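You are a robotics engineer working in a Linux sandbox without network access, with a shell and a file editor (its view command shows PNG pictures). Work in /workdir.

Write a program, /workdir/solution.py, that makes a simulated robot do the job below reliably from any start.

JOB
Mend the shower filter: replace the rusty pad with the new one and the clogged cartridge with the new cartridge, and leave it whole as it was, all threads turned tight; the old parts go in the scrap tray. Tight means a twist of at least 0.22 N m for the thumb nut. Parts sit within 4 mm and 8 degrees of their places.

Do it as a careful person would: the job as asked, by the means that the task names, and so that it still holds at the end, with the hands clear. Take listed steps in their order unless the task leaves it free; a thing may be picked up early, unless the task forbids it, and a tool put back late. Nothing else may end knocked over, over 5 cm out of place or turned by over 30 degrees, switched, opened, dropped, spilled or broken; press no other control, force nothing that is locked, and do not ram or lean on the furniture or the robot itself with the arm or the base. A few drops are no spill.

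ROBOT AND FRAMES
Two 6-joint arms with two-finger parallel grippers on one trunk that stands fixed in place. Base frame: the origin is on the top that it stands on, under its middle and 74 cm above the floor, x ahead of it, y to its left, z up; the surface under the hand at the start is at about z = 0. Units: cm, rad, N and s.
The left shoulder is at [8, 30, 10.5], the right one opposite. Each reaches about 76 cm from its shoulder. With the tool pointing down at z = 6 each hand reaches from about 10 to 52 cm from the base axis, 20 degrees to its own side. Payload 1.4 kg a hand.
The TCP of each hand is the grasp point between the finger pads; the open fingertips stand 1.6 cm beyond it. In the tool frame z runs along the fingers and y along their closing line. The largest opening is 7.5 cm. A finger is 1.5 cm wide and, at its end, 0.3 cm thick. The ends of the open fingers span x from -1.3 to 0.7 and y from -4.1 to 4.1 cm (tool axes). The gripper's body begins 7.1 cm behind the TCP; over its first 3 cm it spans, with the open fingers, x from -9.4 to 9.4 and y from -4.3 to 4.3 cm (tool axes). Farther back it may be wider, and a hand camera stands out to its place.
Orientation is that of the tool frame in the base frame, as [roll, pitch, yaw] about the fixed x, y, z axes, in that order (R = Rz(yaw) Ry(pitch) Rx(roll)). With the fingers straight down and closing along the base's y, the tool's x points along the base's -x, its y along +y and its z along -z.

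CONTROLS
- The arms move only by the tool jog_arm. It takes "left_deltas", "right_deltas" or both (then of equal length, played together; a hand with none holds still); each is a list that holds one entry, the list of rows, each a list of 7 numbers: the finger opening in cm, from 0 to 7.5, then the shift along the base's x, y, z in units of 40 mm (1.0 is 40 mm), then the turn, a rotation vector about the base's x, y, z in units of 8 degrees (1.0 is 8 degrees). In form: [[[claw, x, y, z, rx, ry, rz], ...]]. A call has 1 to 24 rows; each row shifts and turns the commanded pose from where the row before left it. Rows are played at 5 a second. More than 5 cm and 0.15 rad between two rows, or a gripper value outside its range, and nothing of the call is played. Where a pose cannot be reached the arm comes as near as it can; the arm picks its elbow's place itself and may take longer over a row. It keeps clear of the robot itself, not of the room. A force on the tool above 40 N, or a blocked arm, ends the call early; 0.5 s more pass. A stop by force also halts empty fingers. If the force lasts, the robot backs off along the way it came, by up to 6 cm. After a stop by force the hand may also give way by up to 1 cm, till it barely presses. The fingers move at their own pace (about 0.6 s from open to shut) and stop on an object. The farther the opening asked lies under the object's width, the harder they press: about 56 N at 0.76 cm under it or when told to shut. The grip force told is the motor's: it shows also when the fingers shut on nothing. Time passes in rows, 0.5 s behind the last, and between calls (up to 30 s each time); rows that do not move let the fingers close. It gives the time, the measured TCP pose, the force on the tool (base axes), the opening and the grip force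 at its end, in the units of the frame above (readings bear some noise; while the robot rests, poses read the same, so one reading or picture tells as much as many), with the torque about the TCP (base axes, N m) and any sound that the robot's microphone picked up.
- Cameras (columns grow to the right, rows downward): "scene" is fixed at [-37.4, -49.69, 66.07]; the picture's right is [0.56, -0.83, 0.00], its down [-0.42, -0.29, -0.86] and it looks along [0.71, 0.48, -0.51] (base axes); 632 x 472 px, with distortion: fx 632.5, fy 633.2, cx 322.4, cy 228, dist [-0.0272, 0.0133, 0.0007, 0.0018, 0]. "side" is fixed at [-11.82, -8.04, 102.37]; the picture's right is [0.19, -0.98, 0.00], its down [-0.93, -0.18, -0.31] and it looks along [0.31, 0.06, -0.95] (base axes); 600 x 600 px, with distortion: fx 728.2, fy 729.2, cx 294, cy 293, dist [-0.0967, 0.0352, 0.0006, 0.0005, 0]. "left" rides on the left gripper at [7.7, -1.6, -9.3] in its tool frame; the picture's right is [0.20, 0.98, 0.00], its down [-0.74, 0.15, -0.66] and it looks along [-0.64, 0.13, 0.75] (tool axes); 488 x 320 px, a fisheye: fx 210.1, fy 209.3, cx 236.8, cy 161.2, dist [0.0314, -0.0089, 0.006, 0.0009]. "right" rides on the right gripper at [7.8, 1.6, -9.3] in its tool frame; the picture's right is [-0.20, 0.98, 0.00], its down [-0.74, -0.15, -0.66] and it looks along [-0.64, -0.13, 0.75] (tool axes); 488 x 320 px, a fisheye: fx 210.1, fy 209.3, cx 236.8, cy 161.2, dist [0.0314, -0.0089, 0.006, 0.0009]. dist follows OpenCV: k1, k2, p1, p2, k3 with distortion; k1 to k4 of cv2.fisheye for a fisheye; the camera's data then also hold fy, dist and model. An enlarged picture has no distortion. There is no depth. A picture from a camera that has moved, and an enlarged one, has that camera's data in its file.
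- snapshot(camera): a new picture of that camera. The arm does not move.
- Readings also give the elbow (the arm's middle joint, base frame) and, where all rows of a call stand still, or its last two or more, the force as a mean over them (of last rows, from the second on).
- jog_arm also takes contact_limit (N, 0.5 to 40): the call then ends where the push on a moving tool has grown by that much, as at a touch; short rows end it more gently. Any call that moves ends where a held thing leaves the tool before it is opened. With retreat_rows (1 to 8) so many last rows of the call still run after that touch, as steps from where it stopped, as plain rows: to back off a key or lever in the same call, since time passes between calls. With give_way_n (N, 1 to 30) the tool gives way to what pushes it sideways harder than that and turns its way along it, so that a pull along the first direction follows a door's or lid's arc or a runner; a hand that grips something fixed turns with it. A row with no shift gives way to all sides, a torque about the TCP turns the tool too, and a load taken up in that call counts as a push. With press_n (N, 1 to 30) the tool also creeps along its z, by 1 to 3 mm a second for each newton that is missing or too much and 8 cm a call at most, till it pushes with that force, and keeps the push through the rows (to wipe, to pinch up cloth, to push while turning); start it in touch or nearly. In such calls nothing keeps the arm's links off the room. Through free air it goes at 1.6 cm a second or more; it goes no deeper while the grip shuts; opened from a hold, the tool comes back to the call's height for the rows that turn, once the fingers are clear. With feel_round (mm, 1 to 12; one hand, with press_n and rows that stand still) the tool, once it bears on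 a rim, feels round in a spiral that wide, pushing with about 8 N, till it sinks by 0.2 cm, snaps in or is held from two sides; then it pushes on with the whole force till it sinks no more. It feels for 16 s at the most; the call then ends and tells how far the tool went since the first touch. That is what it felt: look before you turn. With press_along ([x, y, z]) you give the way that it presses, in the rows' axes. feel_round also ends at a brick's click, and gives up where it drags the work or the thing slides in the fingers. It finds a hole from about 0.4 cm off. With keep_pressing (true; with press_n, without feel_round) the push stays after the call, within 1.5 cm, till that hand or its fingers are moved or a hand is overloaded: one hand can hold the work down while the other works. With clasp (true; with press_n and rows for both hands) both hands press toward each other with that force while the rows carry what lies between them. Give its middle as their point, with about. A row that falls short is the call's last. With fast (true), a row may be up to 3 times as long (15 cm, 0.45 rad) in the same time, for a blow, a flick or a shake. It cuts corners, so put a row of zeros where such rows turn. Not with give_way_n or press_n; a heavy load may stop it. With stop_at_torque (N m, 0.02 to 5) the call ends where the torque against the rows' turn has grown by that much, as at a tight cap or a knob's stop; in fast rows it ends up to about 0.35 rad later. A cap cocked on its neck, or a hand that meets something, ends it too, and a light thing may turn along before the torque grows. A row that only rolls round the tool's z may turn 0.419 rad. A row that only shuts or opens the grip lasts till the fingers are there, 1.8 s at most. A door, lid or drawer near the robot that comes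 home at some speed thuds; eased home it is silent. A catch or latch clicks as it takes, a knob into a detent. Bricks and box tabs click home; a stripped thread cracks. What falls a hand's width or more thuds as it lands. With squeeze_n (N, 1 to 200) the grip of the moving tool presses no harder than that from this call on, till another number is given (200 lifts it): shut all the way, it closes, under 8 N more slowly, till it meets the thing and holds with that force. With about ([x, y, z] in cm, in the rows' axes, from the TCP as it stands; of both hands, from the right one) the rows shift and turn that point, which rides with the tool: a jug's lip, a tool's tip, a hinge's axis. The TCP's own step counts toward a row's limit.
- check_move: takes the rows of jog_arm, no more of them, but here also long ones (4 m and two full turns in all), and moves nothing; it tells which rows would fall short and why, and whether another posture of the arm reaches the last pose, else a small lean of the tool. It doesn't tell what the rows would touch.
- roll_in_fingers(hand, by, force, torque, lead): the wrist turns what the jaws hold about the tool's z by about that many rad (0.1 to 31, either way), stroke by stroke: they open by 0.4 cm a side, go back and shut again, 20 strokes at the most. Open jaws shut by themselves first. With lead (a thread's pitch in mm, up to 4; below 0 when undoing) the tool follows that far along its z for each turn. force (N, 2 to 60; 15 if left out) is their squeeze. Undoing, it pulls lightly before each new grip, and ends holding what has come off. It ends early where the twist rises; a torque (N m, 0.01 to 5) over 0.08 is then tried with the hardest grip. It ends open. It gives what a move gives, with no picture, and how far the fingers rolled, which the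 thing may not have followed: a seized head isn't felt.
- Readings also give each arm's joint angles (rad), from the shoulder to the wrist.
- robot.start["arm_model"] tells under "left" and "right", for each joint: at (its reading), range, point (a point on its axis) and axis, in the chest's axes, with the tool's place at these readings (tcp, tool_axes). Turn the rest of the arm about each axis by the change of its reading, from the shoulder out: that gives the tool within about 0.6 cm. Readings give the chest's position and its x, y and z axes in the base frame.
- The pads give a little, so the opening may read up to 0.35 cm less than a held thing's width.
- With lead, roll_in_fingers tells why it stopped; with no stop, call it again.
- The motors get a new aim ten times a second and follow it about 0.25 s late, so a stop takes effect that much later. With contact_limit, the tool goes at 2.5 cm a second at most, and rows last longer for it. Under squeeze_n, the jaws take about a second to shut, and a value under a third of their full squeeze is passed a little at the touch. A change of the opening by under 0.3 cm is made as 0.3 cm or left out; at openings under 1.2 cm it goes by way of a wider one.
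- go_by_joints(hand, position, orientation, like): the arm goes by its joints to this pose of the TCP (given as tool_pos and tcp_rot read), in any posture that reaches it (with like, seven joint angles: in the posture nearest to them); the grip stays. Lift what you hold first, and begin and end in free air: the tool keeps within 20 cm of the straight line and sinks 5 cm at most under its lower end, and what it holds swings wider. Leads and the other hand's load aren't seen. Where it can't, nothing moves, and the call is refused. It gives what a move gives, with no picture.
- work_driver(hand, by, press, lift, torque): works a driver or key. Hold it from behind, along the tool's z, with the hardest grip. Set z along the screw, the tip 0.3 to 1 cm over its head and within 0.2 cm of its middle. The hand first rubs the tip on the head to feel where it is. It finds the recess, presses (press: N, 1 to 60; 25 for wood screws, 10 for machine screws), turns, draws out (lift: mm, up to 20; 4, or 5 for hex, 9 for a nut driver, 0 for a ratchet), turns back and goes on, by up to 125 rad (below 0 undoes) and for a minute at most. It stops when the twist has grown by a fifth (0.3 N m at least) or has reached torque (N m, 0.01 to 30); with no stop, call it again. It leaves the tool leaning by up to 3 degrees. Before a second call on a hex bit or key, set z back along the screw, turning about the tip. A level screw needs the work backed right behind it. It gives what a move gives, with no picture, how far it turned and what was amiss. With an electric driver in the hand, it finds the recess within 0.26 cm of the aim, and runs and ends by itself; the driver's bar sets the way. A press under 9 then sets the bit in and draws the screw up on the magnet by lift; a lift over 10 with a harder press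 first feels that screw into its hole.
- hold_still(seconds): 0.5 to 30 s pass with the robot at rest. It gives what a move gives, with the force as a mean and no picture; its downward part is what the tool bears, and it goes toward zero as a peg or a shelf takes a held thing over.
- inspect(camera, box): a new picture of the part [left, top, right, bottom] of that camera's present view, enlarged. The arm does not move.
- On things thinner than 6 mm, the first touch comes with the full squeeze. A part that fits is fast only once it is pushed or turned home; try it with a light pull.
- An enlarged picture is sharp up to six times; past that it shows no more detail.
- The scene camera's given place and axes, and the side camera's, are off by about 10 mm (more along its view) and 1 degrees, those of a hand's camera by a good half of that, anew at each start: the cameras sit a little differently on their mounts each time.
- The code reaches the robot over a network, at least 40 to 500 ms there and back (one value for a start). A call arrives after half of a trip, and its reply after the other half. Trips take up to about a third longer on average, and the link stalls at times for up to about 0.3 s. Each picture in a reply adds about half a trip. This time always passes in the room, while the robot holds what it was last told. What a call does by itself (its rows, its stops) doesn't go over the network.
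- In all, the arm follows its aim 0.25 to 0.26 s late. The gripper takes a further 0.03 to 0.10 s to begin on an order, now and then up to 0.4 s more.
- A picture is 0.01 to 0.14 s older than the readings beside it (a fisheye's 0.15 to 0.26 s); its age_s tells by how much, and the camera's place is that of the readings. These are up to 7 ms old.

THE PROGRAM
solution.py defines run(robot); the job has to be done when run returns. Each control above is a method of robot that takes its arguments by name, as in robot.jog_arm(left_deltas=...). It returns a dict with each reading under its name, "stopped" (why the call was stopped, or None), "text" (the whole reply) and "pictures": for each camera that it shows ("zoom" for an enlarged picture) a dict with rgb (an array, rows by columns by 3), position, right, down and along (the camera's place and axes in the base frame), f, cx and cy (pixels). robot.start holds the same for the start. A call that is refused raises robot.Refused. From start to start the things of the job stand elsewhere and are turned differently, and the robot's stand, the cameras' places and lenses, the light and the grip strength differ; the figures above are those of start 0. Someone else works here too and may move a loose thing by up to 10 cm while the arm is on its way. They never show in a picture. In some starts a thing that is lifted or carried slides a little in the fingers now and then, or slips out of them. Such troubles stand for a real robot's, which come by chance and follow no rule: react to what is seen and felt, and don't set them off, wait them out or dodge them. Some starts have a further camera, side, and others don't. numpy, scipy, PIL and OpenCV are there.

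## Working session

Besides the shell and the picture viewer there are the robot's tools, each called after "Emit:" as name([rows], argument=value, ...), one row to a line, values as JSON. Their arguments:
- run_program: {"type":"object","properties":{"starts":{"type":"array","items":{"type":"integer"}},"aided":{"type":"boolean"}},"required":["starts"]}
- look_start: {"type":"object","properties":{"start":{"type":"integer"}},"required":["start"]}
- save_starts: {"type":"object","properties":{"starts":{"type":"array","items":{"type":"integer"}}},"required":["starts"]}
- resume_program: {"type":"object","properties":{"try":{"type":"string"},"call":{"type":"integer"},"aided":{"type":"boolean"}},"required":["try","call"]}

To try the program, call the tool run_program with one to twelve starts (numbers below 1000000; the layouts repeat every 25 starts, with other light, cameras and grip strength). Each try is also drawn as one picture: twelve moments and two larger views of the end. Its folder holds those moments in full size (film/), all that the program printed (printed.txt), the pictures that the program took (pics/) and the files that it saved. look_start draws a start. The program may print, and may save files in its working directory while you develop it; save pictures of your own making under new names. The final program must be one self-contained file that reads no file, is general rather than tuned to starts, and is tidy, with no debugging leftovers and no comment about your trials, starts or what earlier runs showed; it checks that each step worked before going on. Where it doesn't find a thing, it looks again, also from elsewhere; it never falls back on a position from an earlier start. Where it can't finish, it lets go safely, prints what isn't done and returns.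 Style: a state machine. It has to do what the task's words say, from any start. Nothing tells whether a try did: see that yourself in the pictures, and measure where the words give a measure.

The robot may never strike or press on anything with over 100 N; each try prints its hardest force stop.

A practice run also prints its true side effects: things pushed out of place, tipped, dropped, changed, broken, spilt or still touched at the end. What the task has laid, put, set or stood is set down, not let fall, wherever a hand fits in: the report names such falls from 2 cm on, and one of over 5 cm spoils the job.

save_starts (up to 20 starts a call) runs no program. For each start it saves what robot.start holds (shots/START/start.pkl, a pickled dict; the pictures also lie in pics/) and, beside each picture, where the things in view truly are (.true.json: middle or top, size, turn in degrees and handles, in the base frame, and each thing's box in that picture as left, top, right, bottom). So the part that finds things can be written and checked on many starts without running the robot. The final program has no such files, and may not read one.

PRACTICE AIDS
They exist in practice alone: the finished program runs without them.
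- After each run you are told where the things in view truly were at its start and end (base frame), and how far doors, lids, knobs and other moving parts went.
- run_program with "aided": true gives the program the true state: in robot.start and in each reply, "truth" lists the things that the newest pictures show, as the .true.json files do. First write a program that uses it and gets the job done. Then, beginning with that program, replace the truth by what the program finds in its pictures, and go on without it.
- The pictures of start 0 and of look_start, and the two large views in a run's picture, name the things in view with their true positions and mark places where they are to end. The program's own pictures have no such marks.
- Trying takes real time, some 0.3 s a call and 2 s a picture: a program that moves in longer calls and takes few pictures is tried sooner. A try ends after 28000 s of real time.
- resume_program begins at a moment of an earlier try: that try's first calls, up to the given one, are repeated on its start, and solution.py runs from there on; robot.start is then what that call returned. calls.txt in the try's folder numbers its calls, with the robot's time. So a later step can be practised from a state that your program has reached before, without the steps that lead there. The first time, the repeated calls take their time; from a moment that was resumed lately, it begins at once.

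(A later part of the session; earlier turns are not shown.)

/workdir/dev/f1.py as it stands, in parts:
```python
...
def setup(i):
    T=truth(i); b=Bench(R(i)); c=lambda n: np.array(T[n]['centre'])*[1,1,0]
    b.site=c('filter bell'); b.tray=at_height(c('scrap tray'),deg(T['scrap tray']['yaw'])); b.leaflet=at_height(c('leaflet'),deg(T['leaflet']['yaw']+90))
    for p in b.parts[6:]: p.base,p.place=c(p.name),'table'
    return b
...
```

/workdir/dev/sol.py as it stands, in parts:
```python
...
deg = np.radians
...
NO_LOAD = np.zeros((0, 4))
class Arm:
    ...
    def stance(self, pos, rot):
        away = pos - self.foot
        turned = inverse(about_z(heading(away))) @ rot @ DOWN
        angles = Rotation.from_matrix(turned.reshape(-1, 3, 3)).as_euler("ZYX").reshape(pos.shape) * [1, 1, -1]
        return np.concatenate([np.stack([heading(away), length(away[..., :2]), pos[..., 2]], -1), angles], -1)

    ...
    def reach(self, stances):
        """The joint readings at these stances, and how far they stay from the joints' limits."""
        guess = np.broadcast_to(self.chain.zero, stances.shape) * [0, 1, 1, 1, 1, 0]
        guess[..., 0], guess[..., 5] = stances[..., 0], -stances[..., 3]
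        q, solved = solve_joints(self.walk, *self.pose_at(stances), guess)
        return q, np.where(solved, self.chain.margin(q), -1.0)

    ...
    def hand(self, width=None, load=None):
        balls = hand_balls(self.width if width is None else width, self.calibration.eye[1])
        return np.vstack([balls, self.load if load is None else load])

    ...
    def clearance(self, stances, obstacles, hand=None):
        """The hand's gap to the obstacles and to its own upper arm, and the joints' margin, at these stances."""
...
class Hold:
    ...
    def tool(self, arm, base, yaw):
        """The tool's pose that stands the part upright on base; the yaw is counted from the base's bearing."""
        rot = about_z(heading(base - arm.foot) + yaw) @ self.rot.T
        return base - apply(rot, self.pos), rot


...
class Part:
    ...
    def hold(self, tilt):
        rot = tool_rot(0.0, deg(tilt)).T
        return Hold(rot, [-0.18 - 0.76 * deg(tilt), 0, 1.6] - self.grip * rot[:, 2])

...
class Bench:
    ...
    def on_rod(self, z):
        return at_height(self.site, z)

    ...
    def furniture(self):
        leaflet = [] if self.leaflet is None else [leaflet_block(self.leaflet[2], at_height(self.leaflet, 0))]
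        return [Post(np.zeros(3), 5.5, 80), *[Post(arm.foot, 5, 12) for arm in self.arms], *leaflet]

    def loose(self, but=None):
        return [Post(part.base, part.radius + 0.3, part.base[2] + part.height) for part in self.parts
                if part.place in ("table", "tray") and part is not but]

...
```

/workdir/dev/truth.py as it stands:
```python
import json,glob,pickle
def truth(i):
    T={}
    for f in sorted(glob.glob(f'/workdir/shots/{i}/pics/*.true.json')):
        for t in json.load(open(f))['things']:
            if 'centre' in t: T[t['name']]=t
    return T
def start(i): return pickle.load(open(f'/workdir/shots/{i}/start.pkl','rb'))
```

```bash
cd /workdir/dev; cat > f2.py <<'E'
from f1 import *
np.set_printoptions(precision=2,suppress=True,linewidth=250)
Y=deg(np.arange(-90,91,15))
for i in (13,10,0,23):
    b=setup(i); nut=b.parts[0]; print(i,b.site)
    for a in b.arms:
      for tilt in (-15,-25,-35,-42):
        h=nut.hold(tilt); o=''
        for z in (15.1,16.5):
            st=a.stance(*h.tool(a,b.on_rod(z)[None],Y)); q,m=a.reach(st); gap,_=a.clearance(st,[*b.furniture(),*b.loose()],a.hand(5,NO_LOAD))
            j=np.minimum(q-a.chain.low,a.chain.high-q).argmin(-1)
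            o+=' | '+' '.join(('ok' if g>.6 and mm>.03 else 'g ' if g<=.6 else 'j%d'%jj) for g,mm,jj in zip(gap,m,j))
        print('  ',a.side[0],tilt,o)
E
python3 f2.py
```

```text
13 [18.5 10.   0. ]
   l -15  | j5 j5 j5 j5 ok ok ok ok ok ok ok j3 j3 | j5 j5 j5 j5 ok ok ok ok ok ok j3 j3 j3
   l -25  | j5 j5 j5 j5 j3 ok ok ok ok ok ok g  j3 | j5 j5 j5 j5 j3 ok ok ok ok ok ok g  j3
   l -35  | j5 j5 j5 j5 j3 ok ok ok ok ok ok g  g  | j5 j5 j5 j5 j3 ok ok ok ok ok ok g  g 
   l -42  | j5 j5 j5 j5 j3 ok ok ok ok ok ok g  g  | j5 j5 j5 j5 j3 ok ok ok ok ok ok g  g 
   r -15  | j3 j3 j3 j3 j3 ok ok ok j3 j3 j3 j3 j3 | j3 j3 j3 j3 j3 j3 j3 j3 j3 j3 j3 j3 j3
   r -25  | j3 j3 ok ok ok ok ok ok ok ok ok j3 j3 | j3 j3 j3 ok ok ok ok ok ok ok j3 j3 j3
   r -35  | j3 j3 ok g  g  ok ok ok ok ok ok j3 j3 | j3 j3 ok g  g  ok ok ok ok ok ok j3 j3
   r -42  | g  g  g  g  g  ok ok ok ok ok ok j3 j3 | g  g  g  g  g  ok ok ok ok ok ok j3 j3
10 [18.5  0.   0. ]
   l -15  | j5 j5 j5 j5 j5 ok ok ok ok g  g  g  j3 | j5 j5 j5 j5 j5 ok ok ok ok g  g  g  j3
   l -25  | j5 j5 j5 j5 j5 ok ok ok ok g  g  g  j3 | j5 j5 j5 j5 j5 ok ok ok ok g  g  g  j3
   l -35  | j5 j5 j5 j5 j5 ok ok ok ok g  g  g  j3 | j5 j5 j5 j5 j5 ok ok ok ok g  g  g  j3
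   l -42  | j5 j5 j5 j5 j5 ok ok ok ok g  g  g  g  | j5 j5 j5 j5 j5 ok ok ok ok g  g  g  g 
   r -15  | j3 g  g  g  ok ok ok ok ok ok ok j3 j3 | j3 g  g  g  ok ok ok ok ok ok j3 j3 j3
   r -25  | j3 g  g  g  ok ok ok ok ok ok ok j3 j3 | j3 g  g  g  ok ok ok ok ok ok ok j3 j3
   r -35  | j3 g  g  g  ok ok ok ok ok ok ok ok j3 | j3 g  g  g  ok ok ok ok ok ok ok j3 j3
   r -42  | g  g  g  g  ok ok ok ok ok ok ok j3 j3 | g  g  g  g  ok ok ok ok ok ok ok j3 j3
0 [23.5 -5.   0. ]
   l -15  | j5 j5 j5 j5 j5 ok ok ok ok ok j3 j3 j3 | j5 j5 j5 j5 j5 ok ok ok j3 j3 j3 j3 j3
   l -25  | j5 j5 j5 j5 j5 ok ok ok ok ok ok j3 j3 | j5 j5 j5 j5 j5 ok ok ok ok ok ok j3 j3
   l -35  | j5 j5 j5 j5 j5 ok ok ok ok ok ok j3 j3 | j5 j5 j5 j5 j5 ok ok ok ok ok ok j3 j3
   l -42  | j5 j5 j5 j5 j5 ok ok ok ok ok ok j3 j3 | j5 j5 j5 j5 j5 ok ok ok ok ok ok j3 j3
   r -15  | j3 j3 ok ok ok ok ok ok ok ok ok j3 j3 | j3 j3 j3 ok ok ok ok ok ok ok j3 j3 j3
   r -25  | j3 ok ok ok ok ok ok ok ok ok ok ok j3 | j3 j3 ok ok ok ok ok ok ok ok ok j3 j3
   r -35  | j3 ok ok ok ok ok ok ok ok ok ok ok j3 | j3 j3 ok ok ok ok ok ok ok ok ok j3 j3
   r -42  | j3 j3 ok ok ok ok ok ok ok ok ok j3 j3 | j3 j3 ok ok ok ok ok ok ok ok ok j3 j3
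23 [23.5 10.   0. ]
   l -15  | j5 j5 j5 j5 ok ok ok ok ok ok ok j3 j3 | j5 j5 j5 j5 ok ok ok ok ok ok ok j3 j3
   l -25  | j5 j5 j5 j5 ok ok ok ok ok ok ok ok j3 | j5 j5 j5 j5 ok ok ok ok ok ok ok j3 j3
   l -35  | j5 j5 j5 j5 ok ok ok ok ok ok ok j3 j3 | j5 j5 j5 j5 ok ok ok ok ok ok ok j3 j3
   l -42  | j5 j5 j5 j5 ok ok ok ok ok ok ok j3 j3 | j5 j5 j5 j5 ok ok ok ok ok ok ok j3 j3
   r -15  | j3 j3 j3 j3 j3 j3 j3 j3 j3 j3 j3 j3 j3 | j3 j3 j3 j3 j3 j3 j3 j3 j3 j3 j3 j3 j3
   r -25  | j3 j3 j3 ok ok ok ok ok ok ok j3 j3 j3 | j3 j3 j3 ok ok ok ok ok ok ok j3 j3 j3
   r -35  | j3 j3 ok ok ok ok ok ok ok ok ok j3 j3 | j3 j3 ok ok ok ok ok ok ok ok ok j3 j3
   r -42  | j3 j3 ok ok ok ok ok ok ok ok ok j3 j3 | j3 j3 ok ok ok ok ok ok ok ok ok j3 j3
```

```bash
cd /workdir/dev && ls -la . src && cat build.py && cat src/10_head.py src/20_kin.py
```

```text
.:
total 452
drwxr-xr-x 5 agent agent   4096 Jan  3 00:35 .
drwxr-xr-x 8 agent agent   4096 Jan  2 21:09 ..
drwxr-xr-x 2 agent agent   4096 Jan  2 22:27 __pycache__
-rw-r--r-- 1 agent agent    182 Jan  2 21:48 build.py
-rw-r--r-- 1 agent agent 223354 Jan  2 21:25 cal.pkl
drwxr-xr-x 2 agent agent   4096 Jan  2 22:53 ck
-rw-r--r-- 1 agent agent    635 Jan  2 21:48 dbg.py
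-rw-r--r-- 1 agent agent   7770 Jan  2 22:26 exp.py
-rw-r--r-- 1 agent agent   1923 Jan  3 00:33 f1.py
-rw-r--r-- 1 agent agent    659 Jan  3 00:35 f2.py
-rw-r--r-- 1 agent agent   1431 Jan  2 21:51 harness.py
-rw-r--r-- 1 agent agent   1795 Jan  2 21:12 kin.py
-rw-r--r-- 1 agent agent    947 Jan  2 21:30 lay.py
-rw-r--r-- 1 agent agent    573 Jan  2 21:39 lay2.py
-rw-r--r-- 1 agent agent   3129 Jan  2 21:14 lib0.py
-rw-r--r-- 1 agent agent   2351 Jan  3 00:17 m1.py
-rw-r--r-- 1 agent agent    473 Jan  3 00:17 m2.py
-rw-r--r-- 1 agent agent   1618 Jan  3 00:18 m3.py
-rw-r--r-- 1 agent agent    503 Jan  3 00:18 m4.py
-rw-r--r-- 1 agent agent   1415 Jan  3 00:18 m5.py
-rw-r--r-- 1 agent agent   1177 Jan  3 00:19 m6.py
-rw-r--r-- 1 agent agent   1886 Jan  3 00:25 m7.py
-rw-r--r-- 1 agent agent    509 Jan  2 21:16 mont.py
-rw-r--r-- 1 agent agent    609 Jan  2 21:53 moves.py
-rw-r--r-- 1 agent agent    616 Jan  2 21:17 rect.py
-rw-r--r-- 1 agent agent    654 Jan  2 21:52 show.py
-rw-r--r-- 1 agent agent  63122 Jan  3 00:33 sol.py
drwxr-xr-x 2 agent agent   4096 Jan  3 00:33 src
-rw-r--r-- 1 agent agent    957 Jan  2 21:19 t1.py
-rw-r--r-- 1 agent agent    862 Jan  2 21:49 t10.py
-rw-r--r-- 1 agent agent    675 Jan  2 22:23 t11.py
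-rw-r--r-- 1 agent agent   1246 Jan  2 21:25 t2.py
-rw-r--r-- 1 agent agent   1917 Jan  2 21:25 t3.py
-rw-r--r-- 1 agent agent   1146 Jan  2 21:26 t4.py
-rw-r--r-- 1 agent agent   2723 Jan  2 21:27 t5.py
-rw-r--r-- 1 agent agent   2495 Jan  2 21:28 t6.py
-rw-r--r-- 1 agent agent   2018 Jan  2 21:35 t7.py
-rw-r--r-- 1 agent agent   1029 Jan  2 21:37 t8.py
-rw-r--r-- 1 agent agent   2166 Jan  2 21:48 t9.py
-rw-r--r-- 1 agent agent    301 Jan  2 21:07 truth.py
-rw-r--r-- 1 agent agent   8216 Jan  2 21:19 vis.py

src:
total 88
drwxr-xr-x 2 agent agent  4096 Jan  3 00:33 .
drwxr-xr-x 5 agent agent  4096 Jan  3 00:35 ..
-rw-r--r-- 1 agent agent  1599 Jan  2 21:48 10_head.py
-rw-r--r-- 1 agent agent  6483 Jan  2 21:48 20_kin.py
-rw-r--r-- 1 agent agent 14344 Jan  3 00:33 30_cam.py
-rw-r--r-- 1 agent agent  5279 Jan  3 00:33 40_models.py
-rw-r--r-- 1 agent agent  4052 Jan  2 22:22 50_room.py
-rw-r--r-- 1 agent agent 12348 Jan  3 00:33 60_arm.py
-rw-r--r-- 1 agent agent 13993 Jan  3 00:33 65_bench.py
-rw-r--r-- 1 agent agent  5024 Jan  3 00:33 70_plan.py
import glob
def source(): return ''.join(open(f).read() for f in sorted(glob.glob('/workdir/dev/src/*.py')))
if __name__=='__main__': open('/workdir/dev/sol.py','w').write(source())
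"""Mends the shower filter: strips the rod, scraps the old pad and cartridge, rebuilds it with the new ones.

All lengths are in cm. The joint readings are corrected by a model that is fitted to the hand cameras' views of
the filter; every part is found again just before it is taken, and measured in the fingers before it is threaded.
"""
from dataclasses import dataclass

import cv2
import numpy as np
from scipy.sparse.csgraph import dijkstra
from scipy.spatial.transform import Rotation

UP = np.array([0.0, 0.0, 1.0])
deg = np.radians


class Trouble(Exception):
    """A step did not work."""


class Slipped(Trouble):
    """The held part has left the fingers."""


def turn(vector):
    vector = np.array(vector, float)
    return Rotation.from_rotvec(vector.reshape(-1, 3)).as_matrix().reshape(vector.shape + (3,))


def turn_of(matrix):
    return Rotation.from_matrix(matrix).as_rotvec()


def about_z(angle):
    return turn(np.multiply.outer(angle, UP))


def heading(vector):
    return np.arctan2(vector[..., 1], vector[..., 0])


def length(vector):
    return np.linalg.norm(vector, axis=-1)


def unit(vector):
    return vector / (length(vector)[..., None] + 1e-12)


def wrap(angle):
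    return (angle + np.pi) % (2 * np.pi) - np.pi


def at_height(point, z):
    return np.array([point[0], point[1], z])


def apply(rot, vector):
    return (rot @ vector[..., None])[..., 0]


def inverse(rot):
    return np.swapaxes(rot, -1, -2)


def small_turn(rot):
    """The turn vector of a small rotation, quickly."""
    return 0.5 * (rot - inverse(rot))[..., [2, 0, 1], [1, 2, 0]]


# ---------------------------------------------------------------- kinematics and their calibration

JOINTS = [0, 1, 3, 4, 5, 6]
DOWN = np.diag([-1.0, 1.0, -1.0])


def tool_rot(yaw, tilt, lean=0.0):
    """The fingers point down; a negative tilt swings them away from the camera's side, lean swings them sideways."""
    return about_z(yaw) @ DOWN @ turn(np.multiply.outer(tilt, [0, 1, 0])) @ turn(np.multiply.outer(lean, [1, 0, 0]))


class Chain:
    """An arm's six joints, as the robot's own model has them."""

    def __init__(self, start, side):
        model, chest, axes = start["arm_model"][side], np.array(start["chest position"]), np.array(start["chest axes"])
        self.zero = np.array(model["at"])[JOINTS]
        self.low, self.high = np.array(model["range"])[JOINTS].T + [[0.035], [-0.035]]
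        self.points = np.array(model["point"])[JOINTS] @ axes + chest
        self.axes = unit(np.array(model["axis"])[JOINTS] @ axes)
        self.crossing = np.cross(np.eye(3), self.axes[:, None])
        self.tcp = np.array(model["tcp"]) @ axes + chest
        self.tool = Rotation.from_matrix((np.array(model["tool_axes"]) @ axes).T).as_matrix()

    def walk(self, q):
        """The tool's position and rotation, and the joints' points and axes."""
        rot, shift = np.broadcast_to(np.eye(3), q.shape[:-1] + (3, 3)), np.zeros(q.shape[:-1] + (3,))
        points, axes = [], []
        for j, crossing in enumerate(self.crossing):
            points.append(rot @ self.points[j] + shift)
            axes.append(rot @ self.axes[j])
            angle = (q[..., j] - self.zero[j])[..., None, None]
            rot = rot @ (np.eye(3) + np.sin(angle) * crossing + (1 - np.cos(angle)) * (crossing @ crossing))
            shift = points[-1] - rot @ self.points[j]
        return rot @ self.tcp + shift, rot @ self.tool, np.stack(points, -2), np.stack(axes, -2)

    def margin(self, q):
        return np.minimum(q - self.low, self.high - q).min(-1)


def solve_joints(walk, pos, rot, q):
    """The joint angles near q at which walk gives these poses, and whether it does."""
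    for _ in range(16):
        at, facing, points, axes = walk(q)
        miss = np.concatenate([pos - at, 20 * small_turn(rot @ inverse(facing))], -1)
        if np.abs(miss).max() < 2e-3:
            break
        slopes = np.concatenate([np.cross(axes, at[..., None, :] - points), 20 * axes], -1)
        step = np.linalg.solve(slopes @ inverse(slopes) + 0.1 * np.eye(6), slopes @ miss[..., None])[..., 0]
        q = q + step / np.maximum(1, np.abs(step).max(-1, keepdims=True) / 0.35)
    return q, (np.abs(miss).max(-1) < 0.02) & ((rot * facing).sum((-1, -2)) > 2)


@dataclass
class Sighting:
    """The pose of the filter, or of the arm's own fingers, in a hand camera's frame."""
    q: np.ndarray
    slack: np.ndarray
    rot: np.ndarray
    pos: np.ndarray
    weight: np.ndarray
    of_fingers: bool


class Calibration:
    """Where tool and hand camera truly are at given joint readings.

    Its values are the camera's turn and shift on its mount, the shift of the arm's foot, and for each joint its
    offset, its backlash and the two parts of its encoder's wobble.
    """
    SPREAD = np.repeat([0.008, 0.5, 0.9, 0.045, 0.045, 0.003, 0.003] + [0.012] * 4, 3)

    def __init__(self, chain, eye, axes):
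        self.chain, self.eye, self.axes = chain, eye, axes
        self.values, self.sightings = np.zeros(len(self.SPREAD)), []

    def walk(self, q, slack=0.0, values=None):
        values = self.values if values is None else values
        foot, offset, backlash, sine, cosine = np.split(values, [6, 9, 15, 21, 27], -1)[1:]
        pos, rot, points, axes = self.chain.walk(q + offset + backlash * slack + sine * np.sin(q) + cosine * np.cos(q))
        return pos + foot, rot, points + foot[..., None, :], axes

    def mount(self, values=None):
        """The camera's place and axes in the tool's frame."""
        values = self.values if values is None else values
        return self.eye + values[..., 3:6], self.axes @ turn(-values[..., :3])

    def misses(self, sighting, values, site):
        """How far a sighting lies from what these values and the filter's site (x, y, yaw) foretell."""
        eye, axes = self.mount(values)
        if sighting.of_fingers:
            rot, pos = axes, apply(axes, -eye)
        else:
            at, facing = self.walk(sighting.q, sighting.slack, values)[:2]
            axes = axes @ inverse(facing)
            rot, pos = axes @ about_z(site[..., 2]), apply(axes, site * [1, 1, 0] - at - apply(facing, eye))
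        return np.concatenate([small_turn(rot @ sighting.rot.T), pos - sighting.pos], -1)

    def add(self, q, slack, view, fit, of_fingers=False):
        both, pos = np.kron(np.eye(2), view.axes), view.axes @ (fit.pos - view.eye)
        information = both @ fit.information @ both.T
        lever = np.block([[np.eye(3), np.zeros((3, 3))], [np.cross(pos, np.eye(3)), np.eye(3)]])
        floor = lever @ np.diag(np.repeat([0.001, 0.03], 3) ** 2) @ lever.T
        weight = information @ np.linalg.inv(np.eye(6) + floor @ information)
        self.sightings.append(Sighting(q, slack, view.axes @ fit.rot, pos, weight, of_fingers))


def calibrate(calibrations, site, site_spread):
    """Fits the arms' values, and the filter's site within its spread, to all sightings; returns the site."""
    spread = np.concatenate([site_spread, *[c.SPREAD for c in calibrations]])
    state = np.concatenate([np.zeros(3), *[c.values for c in calibrations]]) / spread
    trials = np.vstack([np.zeros(len(state)), 1e-3 * np.eye(len(state))])
    for step in range(7):
        information, pull = np.eye(len(state)), state.copy()
        values = (state + trials) * spread
        for calibration, own in zip(calibrations, np.split(values[:, 3:], len(calibrations), 1)):
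            for sighting in calibration.sightings:
                misses = calibration.misses(sighting, own, site + values[:, :3])
                slopes = (misses[1:] - misses[0]) * 1e3
                doubt = 1 + misses[0] @ sighting.weight @ misses[0] / 25 * (step > 1)
                information += slopes @ sighting.weight @ slopes.T / doubt
                pull += slopes @ sighting.weight @ misses[0] / doubt
        state = state - np.linalg.solve(information, pull)
    for calibration, own in zip(calibrations, np.split((state * spread)[3:], len(calibrations))):
        calibration.values = own
    return site + (state * spread)[:3]
```

```bash
cd /workdir/dev && cat src/30_cam.py src/40_models.py
```

```text
# ---------------------------------------------------------------- pictures

# Weights of red, green and blue in which a thing stands out from its background.
CHANNELS = {"dark": [-1 / 3] * 3, "bright": [1 / 3] * 3, "red": [1, -0.5, -0.5], "green": [-0.7, 1, -0.3],
            "blue": [-0.7, -0.3, 1], "slate": [-0.7, -0.3, 0.3], "yellow": [0.5, 0.5, -1], "rust": [1, 0, -1],
            "tint": [-1, 0.3, 0.7]}


class View:
    """A picture with its lens and its camera's place; the rows of axes are right, down and along."""

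    def __init__(self, picture, eye=None, axes=None, gain=1.0):
        self.lens = picture
        self.rgb = picture["rgb"].astype(np.float32) * np.float32(gain)
        self.eye = np.array(picture["position"], float) if eye is None else eye
        self.axes = np.array([picture[k] for k in ("right", "down", "along")]) if axes is None else axes
        self.f = picture["f"]
        self.blocked = lambda points: np.zeros(points.shape[:-1], bool)
        self._channels = {}

    def project(self, points):
        lens, d = self.lens, (points - self.eye) @ self.axes.T
        if lens.get("model") == "fisheye":
            r = np.hypot(d[..., 0], d[..., 1]) + 1e-9
            a = np.arctan2(r, d[..., 2])
            scale = a * np.polyval([*lens["dist"][::-1], 1], np.minimum(a, 1.5) ** 2) / r
            x, y = d[..., 0] * scale, d[..., 1] * scale
        else:
            depth = np.maximum(d[..., 2], 0.01)
            x, y = d[..., 0] / depth, d[..., 1] / depth
            if "dist" in lens:
                k1, k2, p1, p2, k3 = lens["dist"]
                r2 = np.minimum(x * x + y * y, 1.0)
                g = 1 + k1 * r2 + k2 * r2 ** 2 + k3 * r2 ** 3
                x, y = x * g + 2 * p1 * x * y + p2 * (r2 + 2 * x * x), y * g + p1 * (r2 + 2 * y * y) + 2 * p2 * x * y
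        return np.stack([lens["cx"] + self.f * x, lens["cy"] + lens.get("fy", self.f) * y], -1)

    def shows(self, pixels, border=3):
        rows, columns = self.rgb.shape[:2]
        inside = ((pixels > border) & (pixels < [columns - 1 - border, rows - 1 - border])).all(-1)
        if self.lens.get("model") == "fisheye":
            inside &= length(pixels - [columns / 2, rows / 2]) < 0.46 * columns
        return inside

    def channel(self, name, blur=0.9):
        if (name, blur) not in self._channels:
            image = self.rgb if name == "any" else self.rgb @ np.array(CHANNELS[name], np.float32)
            if name == "tint":
                image *= 150 / (self.rgb.mean(-1) + 25)
            self._channels[name, blur] = cv2.GaussianBlur(image, (0, 0), blur)
        return self._channels[name, blur]

    def sample(self, name, pixels, blur=0.9):
        flat = pixels.reshape(-1, 2).astype(np.float32)
        grid = np.resize(flat, (-(-len(flat) // 1024), 1024, 2))
        values = cv2.remap(self.channel(name, blur), grid, None, cv2.INTER_LINEAR, borderMode=cv2.BORDER_REPLICATE)
        return values.reshape(-1, *values.shape[2:])[:len(flat)].reshape(pixels.shape[:-1] + values.shape[2:])

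    def table_gain(self):
        """The gains that turn the table's colour into a middle grey."""
        pixels = self.project(np.mgrid[0:45, -45:45, 0:1].reshape(3, -1).T.astype(float))
        return 105.0 / np.median(self.sample("any", pixels[self.shows(pixels)]), axis=0)


@dataclass
class Edges:
    """Points on a model's edges with their directions; the model's side is the higher one in the channel."""
    points: np.ndarray
    along: np.ndarray
    outward: np.ndarray
    channel: str
    weight: float = 1.0

    def only(self, mask):
        return Edges(self.points[mask], self.along[mask], self.outward[mask], self.channel, self.weight)

    def clear_of(self, eye, cylinders):
        """Without the points that lie behind upright cylinders (radius, bottom, top) on the model's axis."""
        seen = np.ones(len(self.points), bool)
        for cylinder in cylinders:
            seen &= ~behind_cylinder(self.points, eye, *cylinder)
        return self.only(seen)

    def in_view(self, view, rot, pos):
        """The points' pixels, and there the edge's direction and its outward normal."""
        world = self.points @ rot.T + pos
        pixels = view.project(world)
        along = unit(view.project(world + 0.01 * self.along @ rot.T) - pixels)
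        normal = along[:, ::-1] * [1, -1]
        outward = view.project(world + 0.01 * self.outward @ rot.T) - pixels
        return pixels, along, normal * np.sign((outward * normal).sum(1))[:, None]


def joined(pieces, channel, weight=1.0):
    return Edges(*(np.vstack(column) for column in zip(*pieces)), channel, weight)


def line(start, end, outward, count, inset=0.1):
    start, end = np.array(start, float), np.array(end, float)
    points = start + np.linspace(inset, 1 - inset, count)[:, None] * (end - start)
    return points, np.tile(unit(end - start), (count, 1)), np.tile(np.array(outward, float), (count, 1))


def circle(radius, z, count, sense=1):
    a = (np.arange(count) + 0.5) * 2 * np.pi / count
    radial = np.c_[np.cos(a), np.sin(a), 0 * a]
    return radius * radial + z * UP, np.cross(UP, radial), sense * radial


def behind_cylinder(points, eye, radius, bottom, top):
    ray = eye - points
    rise = np.where(np.abs(ray[..., 2]) < 1e-9, 1e-9, ray[..., 2])
    a, b = (bottom - points[..., 2]) / rise, (top - points[..., 2]) / rise
    first, last = np.maximum(np.minimum(a, b), 0), np.minimum(np.maximum(a, b), 1)
    nearest = -(points[..., :2] * ray[..., :2]).sum(-1) / ((ray[..., :2] ** 2).sum(-1) + 1e-9)
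    nearest = np.clip(nearest, first, np.maximum(first, last))
    return (last > first) & (length(points[..., :2] + nearest[..., None] * ray[..., :2]) < radius)


def outline(profile, eye, count=48, sides=5):
    """The silhouette of a convex solid of revolution with the profile (radius, z), as pieces of edges."""
    profile = np.array(profile, float)
    radial, along, _ = circle(1.0, 0.0, count)
    corners = radial[:, None] * profile[None, :, :1] + UP * profile[None, :, 1:]
    sight = np.arctan2(eye[2] - corners[..., 2], ((eye - corners) * radial[:, None]).sum(-1))
    sight = wrap(sight - sight[:, :1]) + sight[:, :1]
    pieces, each = [], np.arange(count)
    for corner, sense in ((sight.argmax(1), -1), (sight.argmin(1), 1)):
        slope = sight[each, corner] + sense * np.pi / 2
        outward = radial * np.cos(slope)[:, None] + UP * np.sin(slope)[:, None]
        points = corners[each, corner]
        good = (np.cos(slope) > 0.02) & (np.abs(np.sin(slope)) > 0.03)
        good &= ((points - UP * profile[:, 1].mean()) * outward).sum(1) > 0
        pieces.append((points[good], along[good], outward[good]))
    radius = profile[:, 0].max()
    wall = profile[profile[:, 0] == radius, 1]
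    if sides and length(eye[:2]) > 1.2 * radius:
        for sense in (-1, 1):
            outward = about_z(heading(eye) + sense * np.arccos(radius / length(eye[:2])))[:, 0]
            foot = radius * outward
            pieces.append(line(foot + wall.min() * UP, foot + wall.max() * UP, outward, sides, 0.5 / sides))
    return pieces


def edge_candidates(view, edges, pixels, along, normal, reach):
    """Offsets along the normals and strengths of the four best steps in the picture near each pixel."""
    steps = np.arange(-reach - 1, reach + 1.01, 0.5)
    strip = (pixels[:, None, None] + steps[:, None, None] * normal[:, None, None]
             + 1.2 * np.arange(-2, 3)[:, None] * along[:, None, None])
    values = view.sample(edges.channel, strip).mean(2)
    drop = values[:, :-2] - values[:, 2:]
    if edges.channel == "any":
        drop = np.sqrt((drop ** 2).mean(-1))
    before, here, after = drop[:, :-2], drop[:, 1:-1], drop[:, 2:]
    peaks = np.where((here >= before) & (here > after), np.maximum(here, 0), 0)
    best = np.arange(len(pixels))[:, None], np.argsort(-peaks, 1)[:, :4]
    between = (before - after)[best] / np.minimum((before - 2 * here + after)[best], -1e-6)
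    return steps[2:-2][best[1]] + 0.25 * np.clip(between, -1, 1), peaks[best]


@dataclass
class Fit:
    """A model's pose, the information on its (turn, shift), and the shares of its edges that were found."""
    rot: np.ndarray
    pos: np.ndarray
    information: np.ndarray
    score: float = 0.0
    shares: tuple = ()
    count: int = 0


def fit_edges(view, model, rot, pos, spread, reaches=(10, 5, 3), about=None):
    """Pulls the model's edges onto the picture's; spread is the pose's uncertainty (turn, shift) about a pose."""
    prior_rot, prior_pos = about or (rot, pos)
    prior = np.diag(np.array(spread, float) ** -2) if np.ndim(spread) == 1 else np.linalg.inv(spread)
    for reach in reaches:
        groups = []
        for edges in model(rot.T @ (view.eye - pos)):
            world = edges.points @ rot.T + pos
            edges = edges.only(view.shows(view.project(world), 4) & ~view.blocked(world))
            if len(edges.points):
                pixels, along, normal = edges.in_view(view, rot, pos)
                groups.append((edges, pixels, normal, *edge_candidates(view, edges, pixels, along, normal, reach)))
            else:
                groups.append(None)
        if not any(groups):
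            return Fit(rot, pos, np.zeros((6, 6)))
        for width in (0.5 * reach, 0.35 * reach, 0.25 * reach, max(0.7, 0.18 * reach)):
            information, pull, found = np.zeros((6, 6)), np.zeros(6), []
            for edges, pixels, normal, offsets, strengths in filter(None, groups):
                arms = edges.points @ rot.T
                now = view.project(arms + pos)
                slopes = ((view.project(arms + pos + 1e-3 * np.eye(3)[:, None]) - now) * normal).sum(-1).T * 1e3
                slopes = np.c_[np.cross(arms, slopes), slopes]
                misses = offsets - ((now - pixels) * normal).sum(1)[:, None]
                belief = strengths ** 2 / (strengths ** 2 + 2.5 ** 2) * np.exp(-0.5 * (misses / width) ** 2)
                belief *= np.sqrt(strengths / (strengths.max(1, keepdims=True) + 1e-6))
                belief /= belief.sum(1, keepdims=True) + 0.15
                weight = edges.weight / (2 * max(width, 1.0)) ** 2
                information += weight * slopes.T @ (slopes * belief.sum(1)[:, None])
                pull += weight * slopes.T @ (belief * misses).sum(1)
                found.append(belief.sum(1) > 0.5)
            away = np.r_[turn_of(rot @ prior_rot.T), pos - prior_pos]
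            step = np.linalg.solve(information + prior, pull - prior @ away)
            rot, pos = turn(step[:3]) @ rot, pos + step[3:]
    shares, hits = iter([hit.mean() for hit in found]), np.concatenate(found)
    return Fit(rot, pos, information, hits.mean(), tuple(next(shares) if g else np.nan for g in groups), len(hits))


def contrast(view, model, rots, places, eye, grain):
    """How well the model, as seen from eye in its own frame, stands out at each of many poses (0 to 1)."""
    blur = round(float(np.clip(0.6 * grain * view.f / np.median(length(places - view.eye)), 0.7, 12)), 1)
    total, weights = np.zeros(len(places)), 0.0
    for edges in model(eye):
        if not len(edges.points):
            continue
        inner, outer = (np.einsum("nij,kj->nki", rots, edges.points + s * grain * edges.outward) + places[:, None]
                        for s in (-1, 1))
        pixels = view.project(inner), view.project(outer)
        step = view.sample(edges.channel, pixels[0], blur) - view.sample(edges.channel, pixels[1], blur)
        if edges.channel == "any":
            step = np.abs(step).mean(-1)
        seen = view.shows(pixels[0]) & view.shows(pixels[1])
        if len(places) < 1000:
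            seen &= ~view.blocked(inner)
        total += edges.weight * (seen * step / (np.abs(step) + 10)).sum(1)
        weights += edges.weight * len(edges.points)
    return total / weights


def slide(view, model, rot, pos, span, deep=0.0, frame=None):
    """The position where the model stands out best, within span along two axes of a frame and deep along its third,
    which is the line of sight unless told otherwise."""
    if frame is None:
        sight = unit(pos - view.eye)
        across = unit(np.cross(sight, view.axes[1]))
        frame = np.array([across, np.cross(sight, across), sight])
    while True:
        grain = span / 8
        offsets = np.stack(np.meshgrid(*[np.linspace(-span, span, 17)] * 2, np.unique([-deep, 0, deep])), -1)
        places = pos + offsets.reshape(-1, 3) @ frame
        rots = np.broadcast_to(rot, (len(places), 3, 3))
        pos = places[contrast(view, model, rots, places, rot.T @ (view.eye - pos), grain).argmax()]
        if grain < 0.12:
            return pos
        span, deep = 2.5 * grain, deep / 2


def scan(view, model, centre, span, grain, yaws=None, count=3, apart=3.0):
    """The best places (score, position, yaw) of a model on the table; a round one is given no yaws."""
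    axes = [np.arange(c - s, c + s + 1e-6, grain) for c, s in zip(centre[:2], np.broadcast_to(span, 2))]
    places = np.stack(np.meshgrid(*axes, [centre[2]]), -1).reshape(-1, 3)
    places = places[view.shows(view.project(places), -20 if yaws is None else -100)]
    if not len(places):
        return []
    if yaws is None:
        places = places[np.argsort(length(places - view.eye))]
        angles, scores = heading(view.eye - places), []
        for band in np.array_split(np.arange(len(places)), len(places) // 1500 + 1):
            sight = view.eye - places[band[len(band) // 2]]
            eye = about_z(-heading(sight)) @ sight
            scores.append(contrast(view, model, about_z(angles[band]), places[band], eye, grain))
        scores = np.concatenate(scores)
    else:
        table = [contrast(view, model, np.broadcast_to(about_z(yaw), (len(places), 3, 3)), places,
                          about_z(-yaw) @ (view.eye - np.median(places, axis=0)), grain) for yaw in yaws]
        scores, angles = np.max(table, 0), np.array(yaws)[np.argmax(table, 0)]
    best = []
    for _ in range(count):
        i = scores.argmax()
        if scores[i] > 0.15:
            best.append((scores[i], places[i], angles[i]))
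        scores = np.where(length(places - places[i]) < apart, -1, scores)
    return best


def in_pixels(view, pos, *sizes):
    return [max(3, round(size * view.f / length(pos - view.eye))) for size in sizes]


# ---------------------------------------------------------------- what the things look like

def puck(radius, bottom, top, chamfer=0.07):
    return [(radius - chamfer, bottom), (radius, bottom + chamfer), (radius, top - chamfer), (radius - chamfer, top)]


def plate_edges(eye, cylinders, count=20):
    pieces, bevel = [], 0.12
    for outward, half, side in (((1, 0, 0), 4.5, 5.0), ((-1, 0, 0), 4.5, 5.0),
                                ((0, 1, 0), 5.0, 4.5), ((0, -1, 0), 5.0, 4.5)):
        outward = np.array(outward, float)
        corner = outward * (half - bevel) + UP * (bevel if eye @ outward > half else 0.6 - bevel)
        along = np.cross(UP, outward)
        normal = unit(np.cross(along, eye - corner))
        middle = corner + bevel * normal
        pieces.append(line(middle - side * along, middle + side * along, normal, count, 0.05))
    edges = joined(pieces, "slate").clear_of(eye, [(3.75, 0.6, 4.1), *cylinders])
    under_ports = np.abs(edges.points[:, 0] + (eye[0] - edges.points[:, 0]) * 2.0 / eye[2]) < 1.6
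    return edges.only(~under_ports)


def crown_model(eye):
    """The round upper end of the whole filter: nut, ring and disc."""
    nut, ring = (1.85, 15.55, 17.0), (1.35, 14.2, 15.1)
    return [joined(outline(puck(1.77, 15.6, 16.9, 0.1), eye, 20, 2), "dark"),
            joined(outline(puck(1.3, 14.2, 15.1), eye, 20, 2), "red").clear_of(eye, [nut]),
            joined(outline(puck(2.25, 12.0, 13.2), eye, 20, 2), "green").clear_of(eye, [nut, ring])]


def whole_filter_model(eye):
    nut = (1.85, 15.55, 17.0)
    return [plate_edges(eye, [(3.0, 4.0, 14.2), nut]),
            joined(outline(puck(1.77, 15.6, 16.9, 0.1), eye, 48, 4), "dark", 0.5).clear_of(eye, []),
            joined(outline(puck(1.3, 14.2, 15.1), eye, 48, 4), "red").clear_of(eye, [nut])]


def tray_model(eye):
    pieces = []
    for quarter in range(4):
        outward, along = about_z(quarter * np.pi / 2).T[:2]
        facing = eye @ outward > 7.5
        middle = outward * (7.3 if facing else 7.5) + UP * (0.2 if facing else 2.9)
        pieces.append(line(middle - 7 * along, middle + 7 * along, unit(np.cross(along, eye - middle)), 8))
    return [joined(pieces, "yellow")]


def leaflet_model(eye):
    """The leaflet's printed face; its own x points away from the reader."""
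    a, b, c, d = (-9.65, 21, 0.1), (-9.65, -21, 0.1), (5.5, -21, 26.5), (5.5, 21, 26.5)
    return [joined([line(a, b, (-0.5, 0, -0.87), 14, 0.03), line(b, c, (0, -1, 0), 10, 0.04),
                    line(c, d, (0.5, 0, 0.87), 14, 0.03), line(d, a, (0, 1, 0), 10, 0.04)], "bright")]


def finger_model(width):
    pieces = []
    for s in (-1, 1):
        def at(x, y, z):
            return x, s * (width / 2 + y), z
        front, back, outer = at(0.514, 0.06, 1.63), at(-0.77, 0.06, 1.6), at(0.514, 0.33, 1.57)
        bend = at(0.514, 0.816, -1.125)
        pieces += [line(front, back, (0, -s, 0.3), 5), line(back, at(-3.39, 0.133, -1.5), (0, -s, 0), 14),
                   line(outer, bend, (0, s, 0), 12), line(bend, at(0.514, 2.22, -4.5), (0, s, 0), 12),
                   line(at(0.514, 0.09, 1.57), at(0.514, 0.3, 1.57), (0.3, 0, 1), 4)]
    edges = joined(pieces, "dark")
    return lambda eye: [edges]


def rim(radius, z, eye, count, near, sense=1):
    """The half of a circle that is near the eye, or far from it."""
    points, along, outward = circle(radius, z, count, sense)
    facing = points[:, :2] @ unit(eye[:2]) / radius
    keep = facing > 0.2 if near else facing < -0.2
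    return points[keep], along[keep], outward[keep]


def hole(radius, z, eye, count, channel="bright", weight=0.5):
    """A bore's mouth, which shows only from its own side."""
    edges = joined([circle(radius, z, count // 3, -1)], channel, weight)
    return edges.only(np.full(len(edges.points), eye[2] > z + 0.2 * length(eye[:2])))


def nut_model(eye, count=48):
    return [joined(outline(puck(1.77, 0.5, 1.8, 0.1), eye, count, count // 12), "dark"),
            hole(0.42, 1.75, eye, count, weight=1.0)]


def ring_model(eye, count=48):
    return [joined(outline(puck(1.3, 0, 0.9), eye, count, count // 12), "red"), hole(0.5, 0.87, eye, count, "any")]


def disc_model(eye, count=48):
    return [joined(outline(puck(2.21, 0, 1.2), eye, count, count // 12), "green"), hole(0.5, 1.17, eye, count)]


def bell_model(eye, count=48):
    top = joined(outline(puck(2.55, 0, 10.15), eye, count, 0), "tint")
    return [joined([rim(2.92, 0, eye, count, True), rim(2.5, 0, eye, count, False, -1)], "tint"),
            top.only(top.points[:, 2] > 5)]


def cartridge_model(eye, count=48):
    foot = joined(outline(puck(2.2, 0, 0.5), eye, count, 1), "blue")
    return [joined(outline(puck(2.2, 5.5, 6.0), eye, count, 1), "blue"), hole(0.5, 5.97, eye, count),
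            foot.clear_of(eye, [(2.05, 0.5, 5.5), (2.25, 5.5, 6.0)])]


def new_pad_model(eye, count=48):
    return [joined([circle(2.13, 1.97, count)], "bright"), hole(0.5, 1.97, eye, count, weight=1.0)]


def rusty_pad_model(eye, count=48):
    return [joined(outline(puck(2.15, 0, 2), eye, count, count // 12), "any"), hole(0.5, 1.97, eye, count, weight=1.0)]


def squashed(model, scale):
    return lambda eye: [Edges(e.points * scale, e.along * scale, e.outward, e.channel, e.weight) for e in model(eye)]
```

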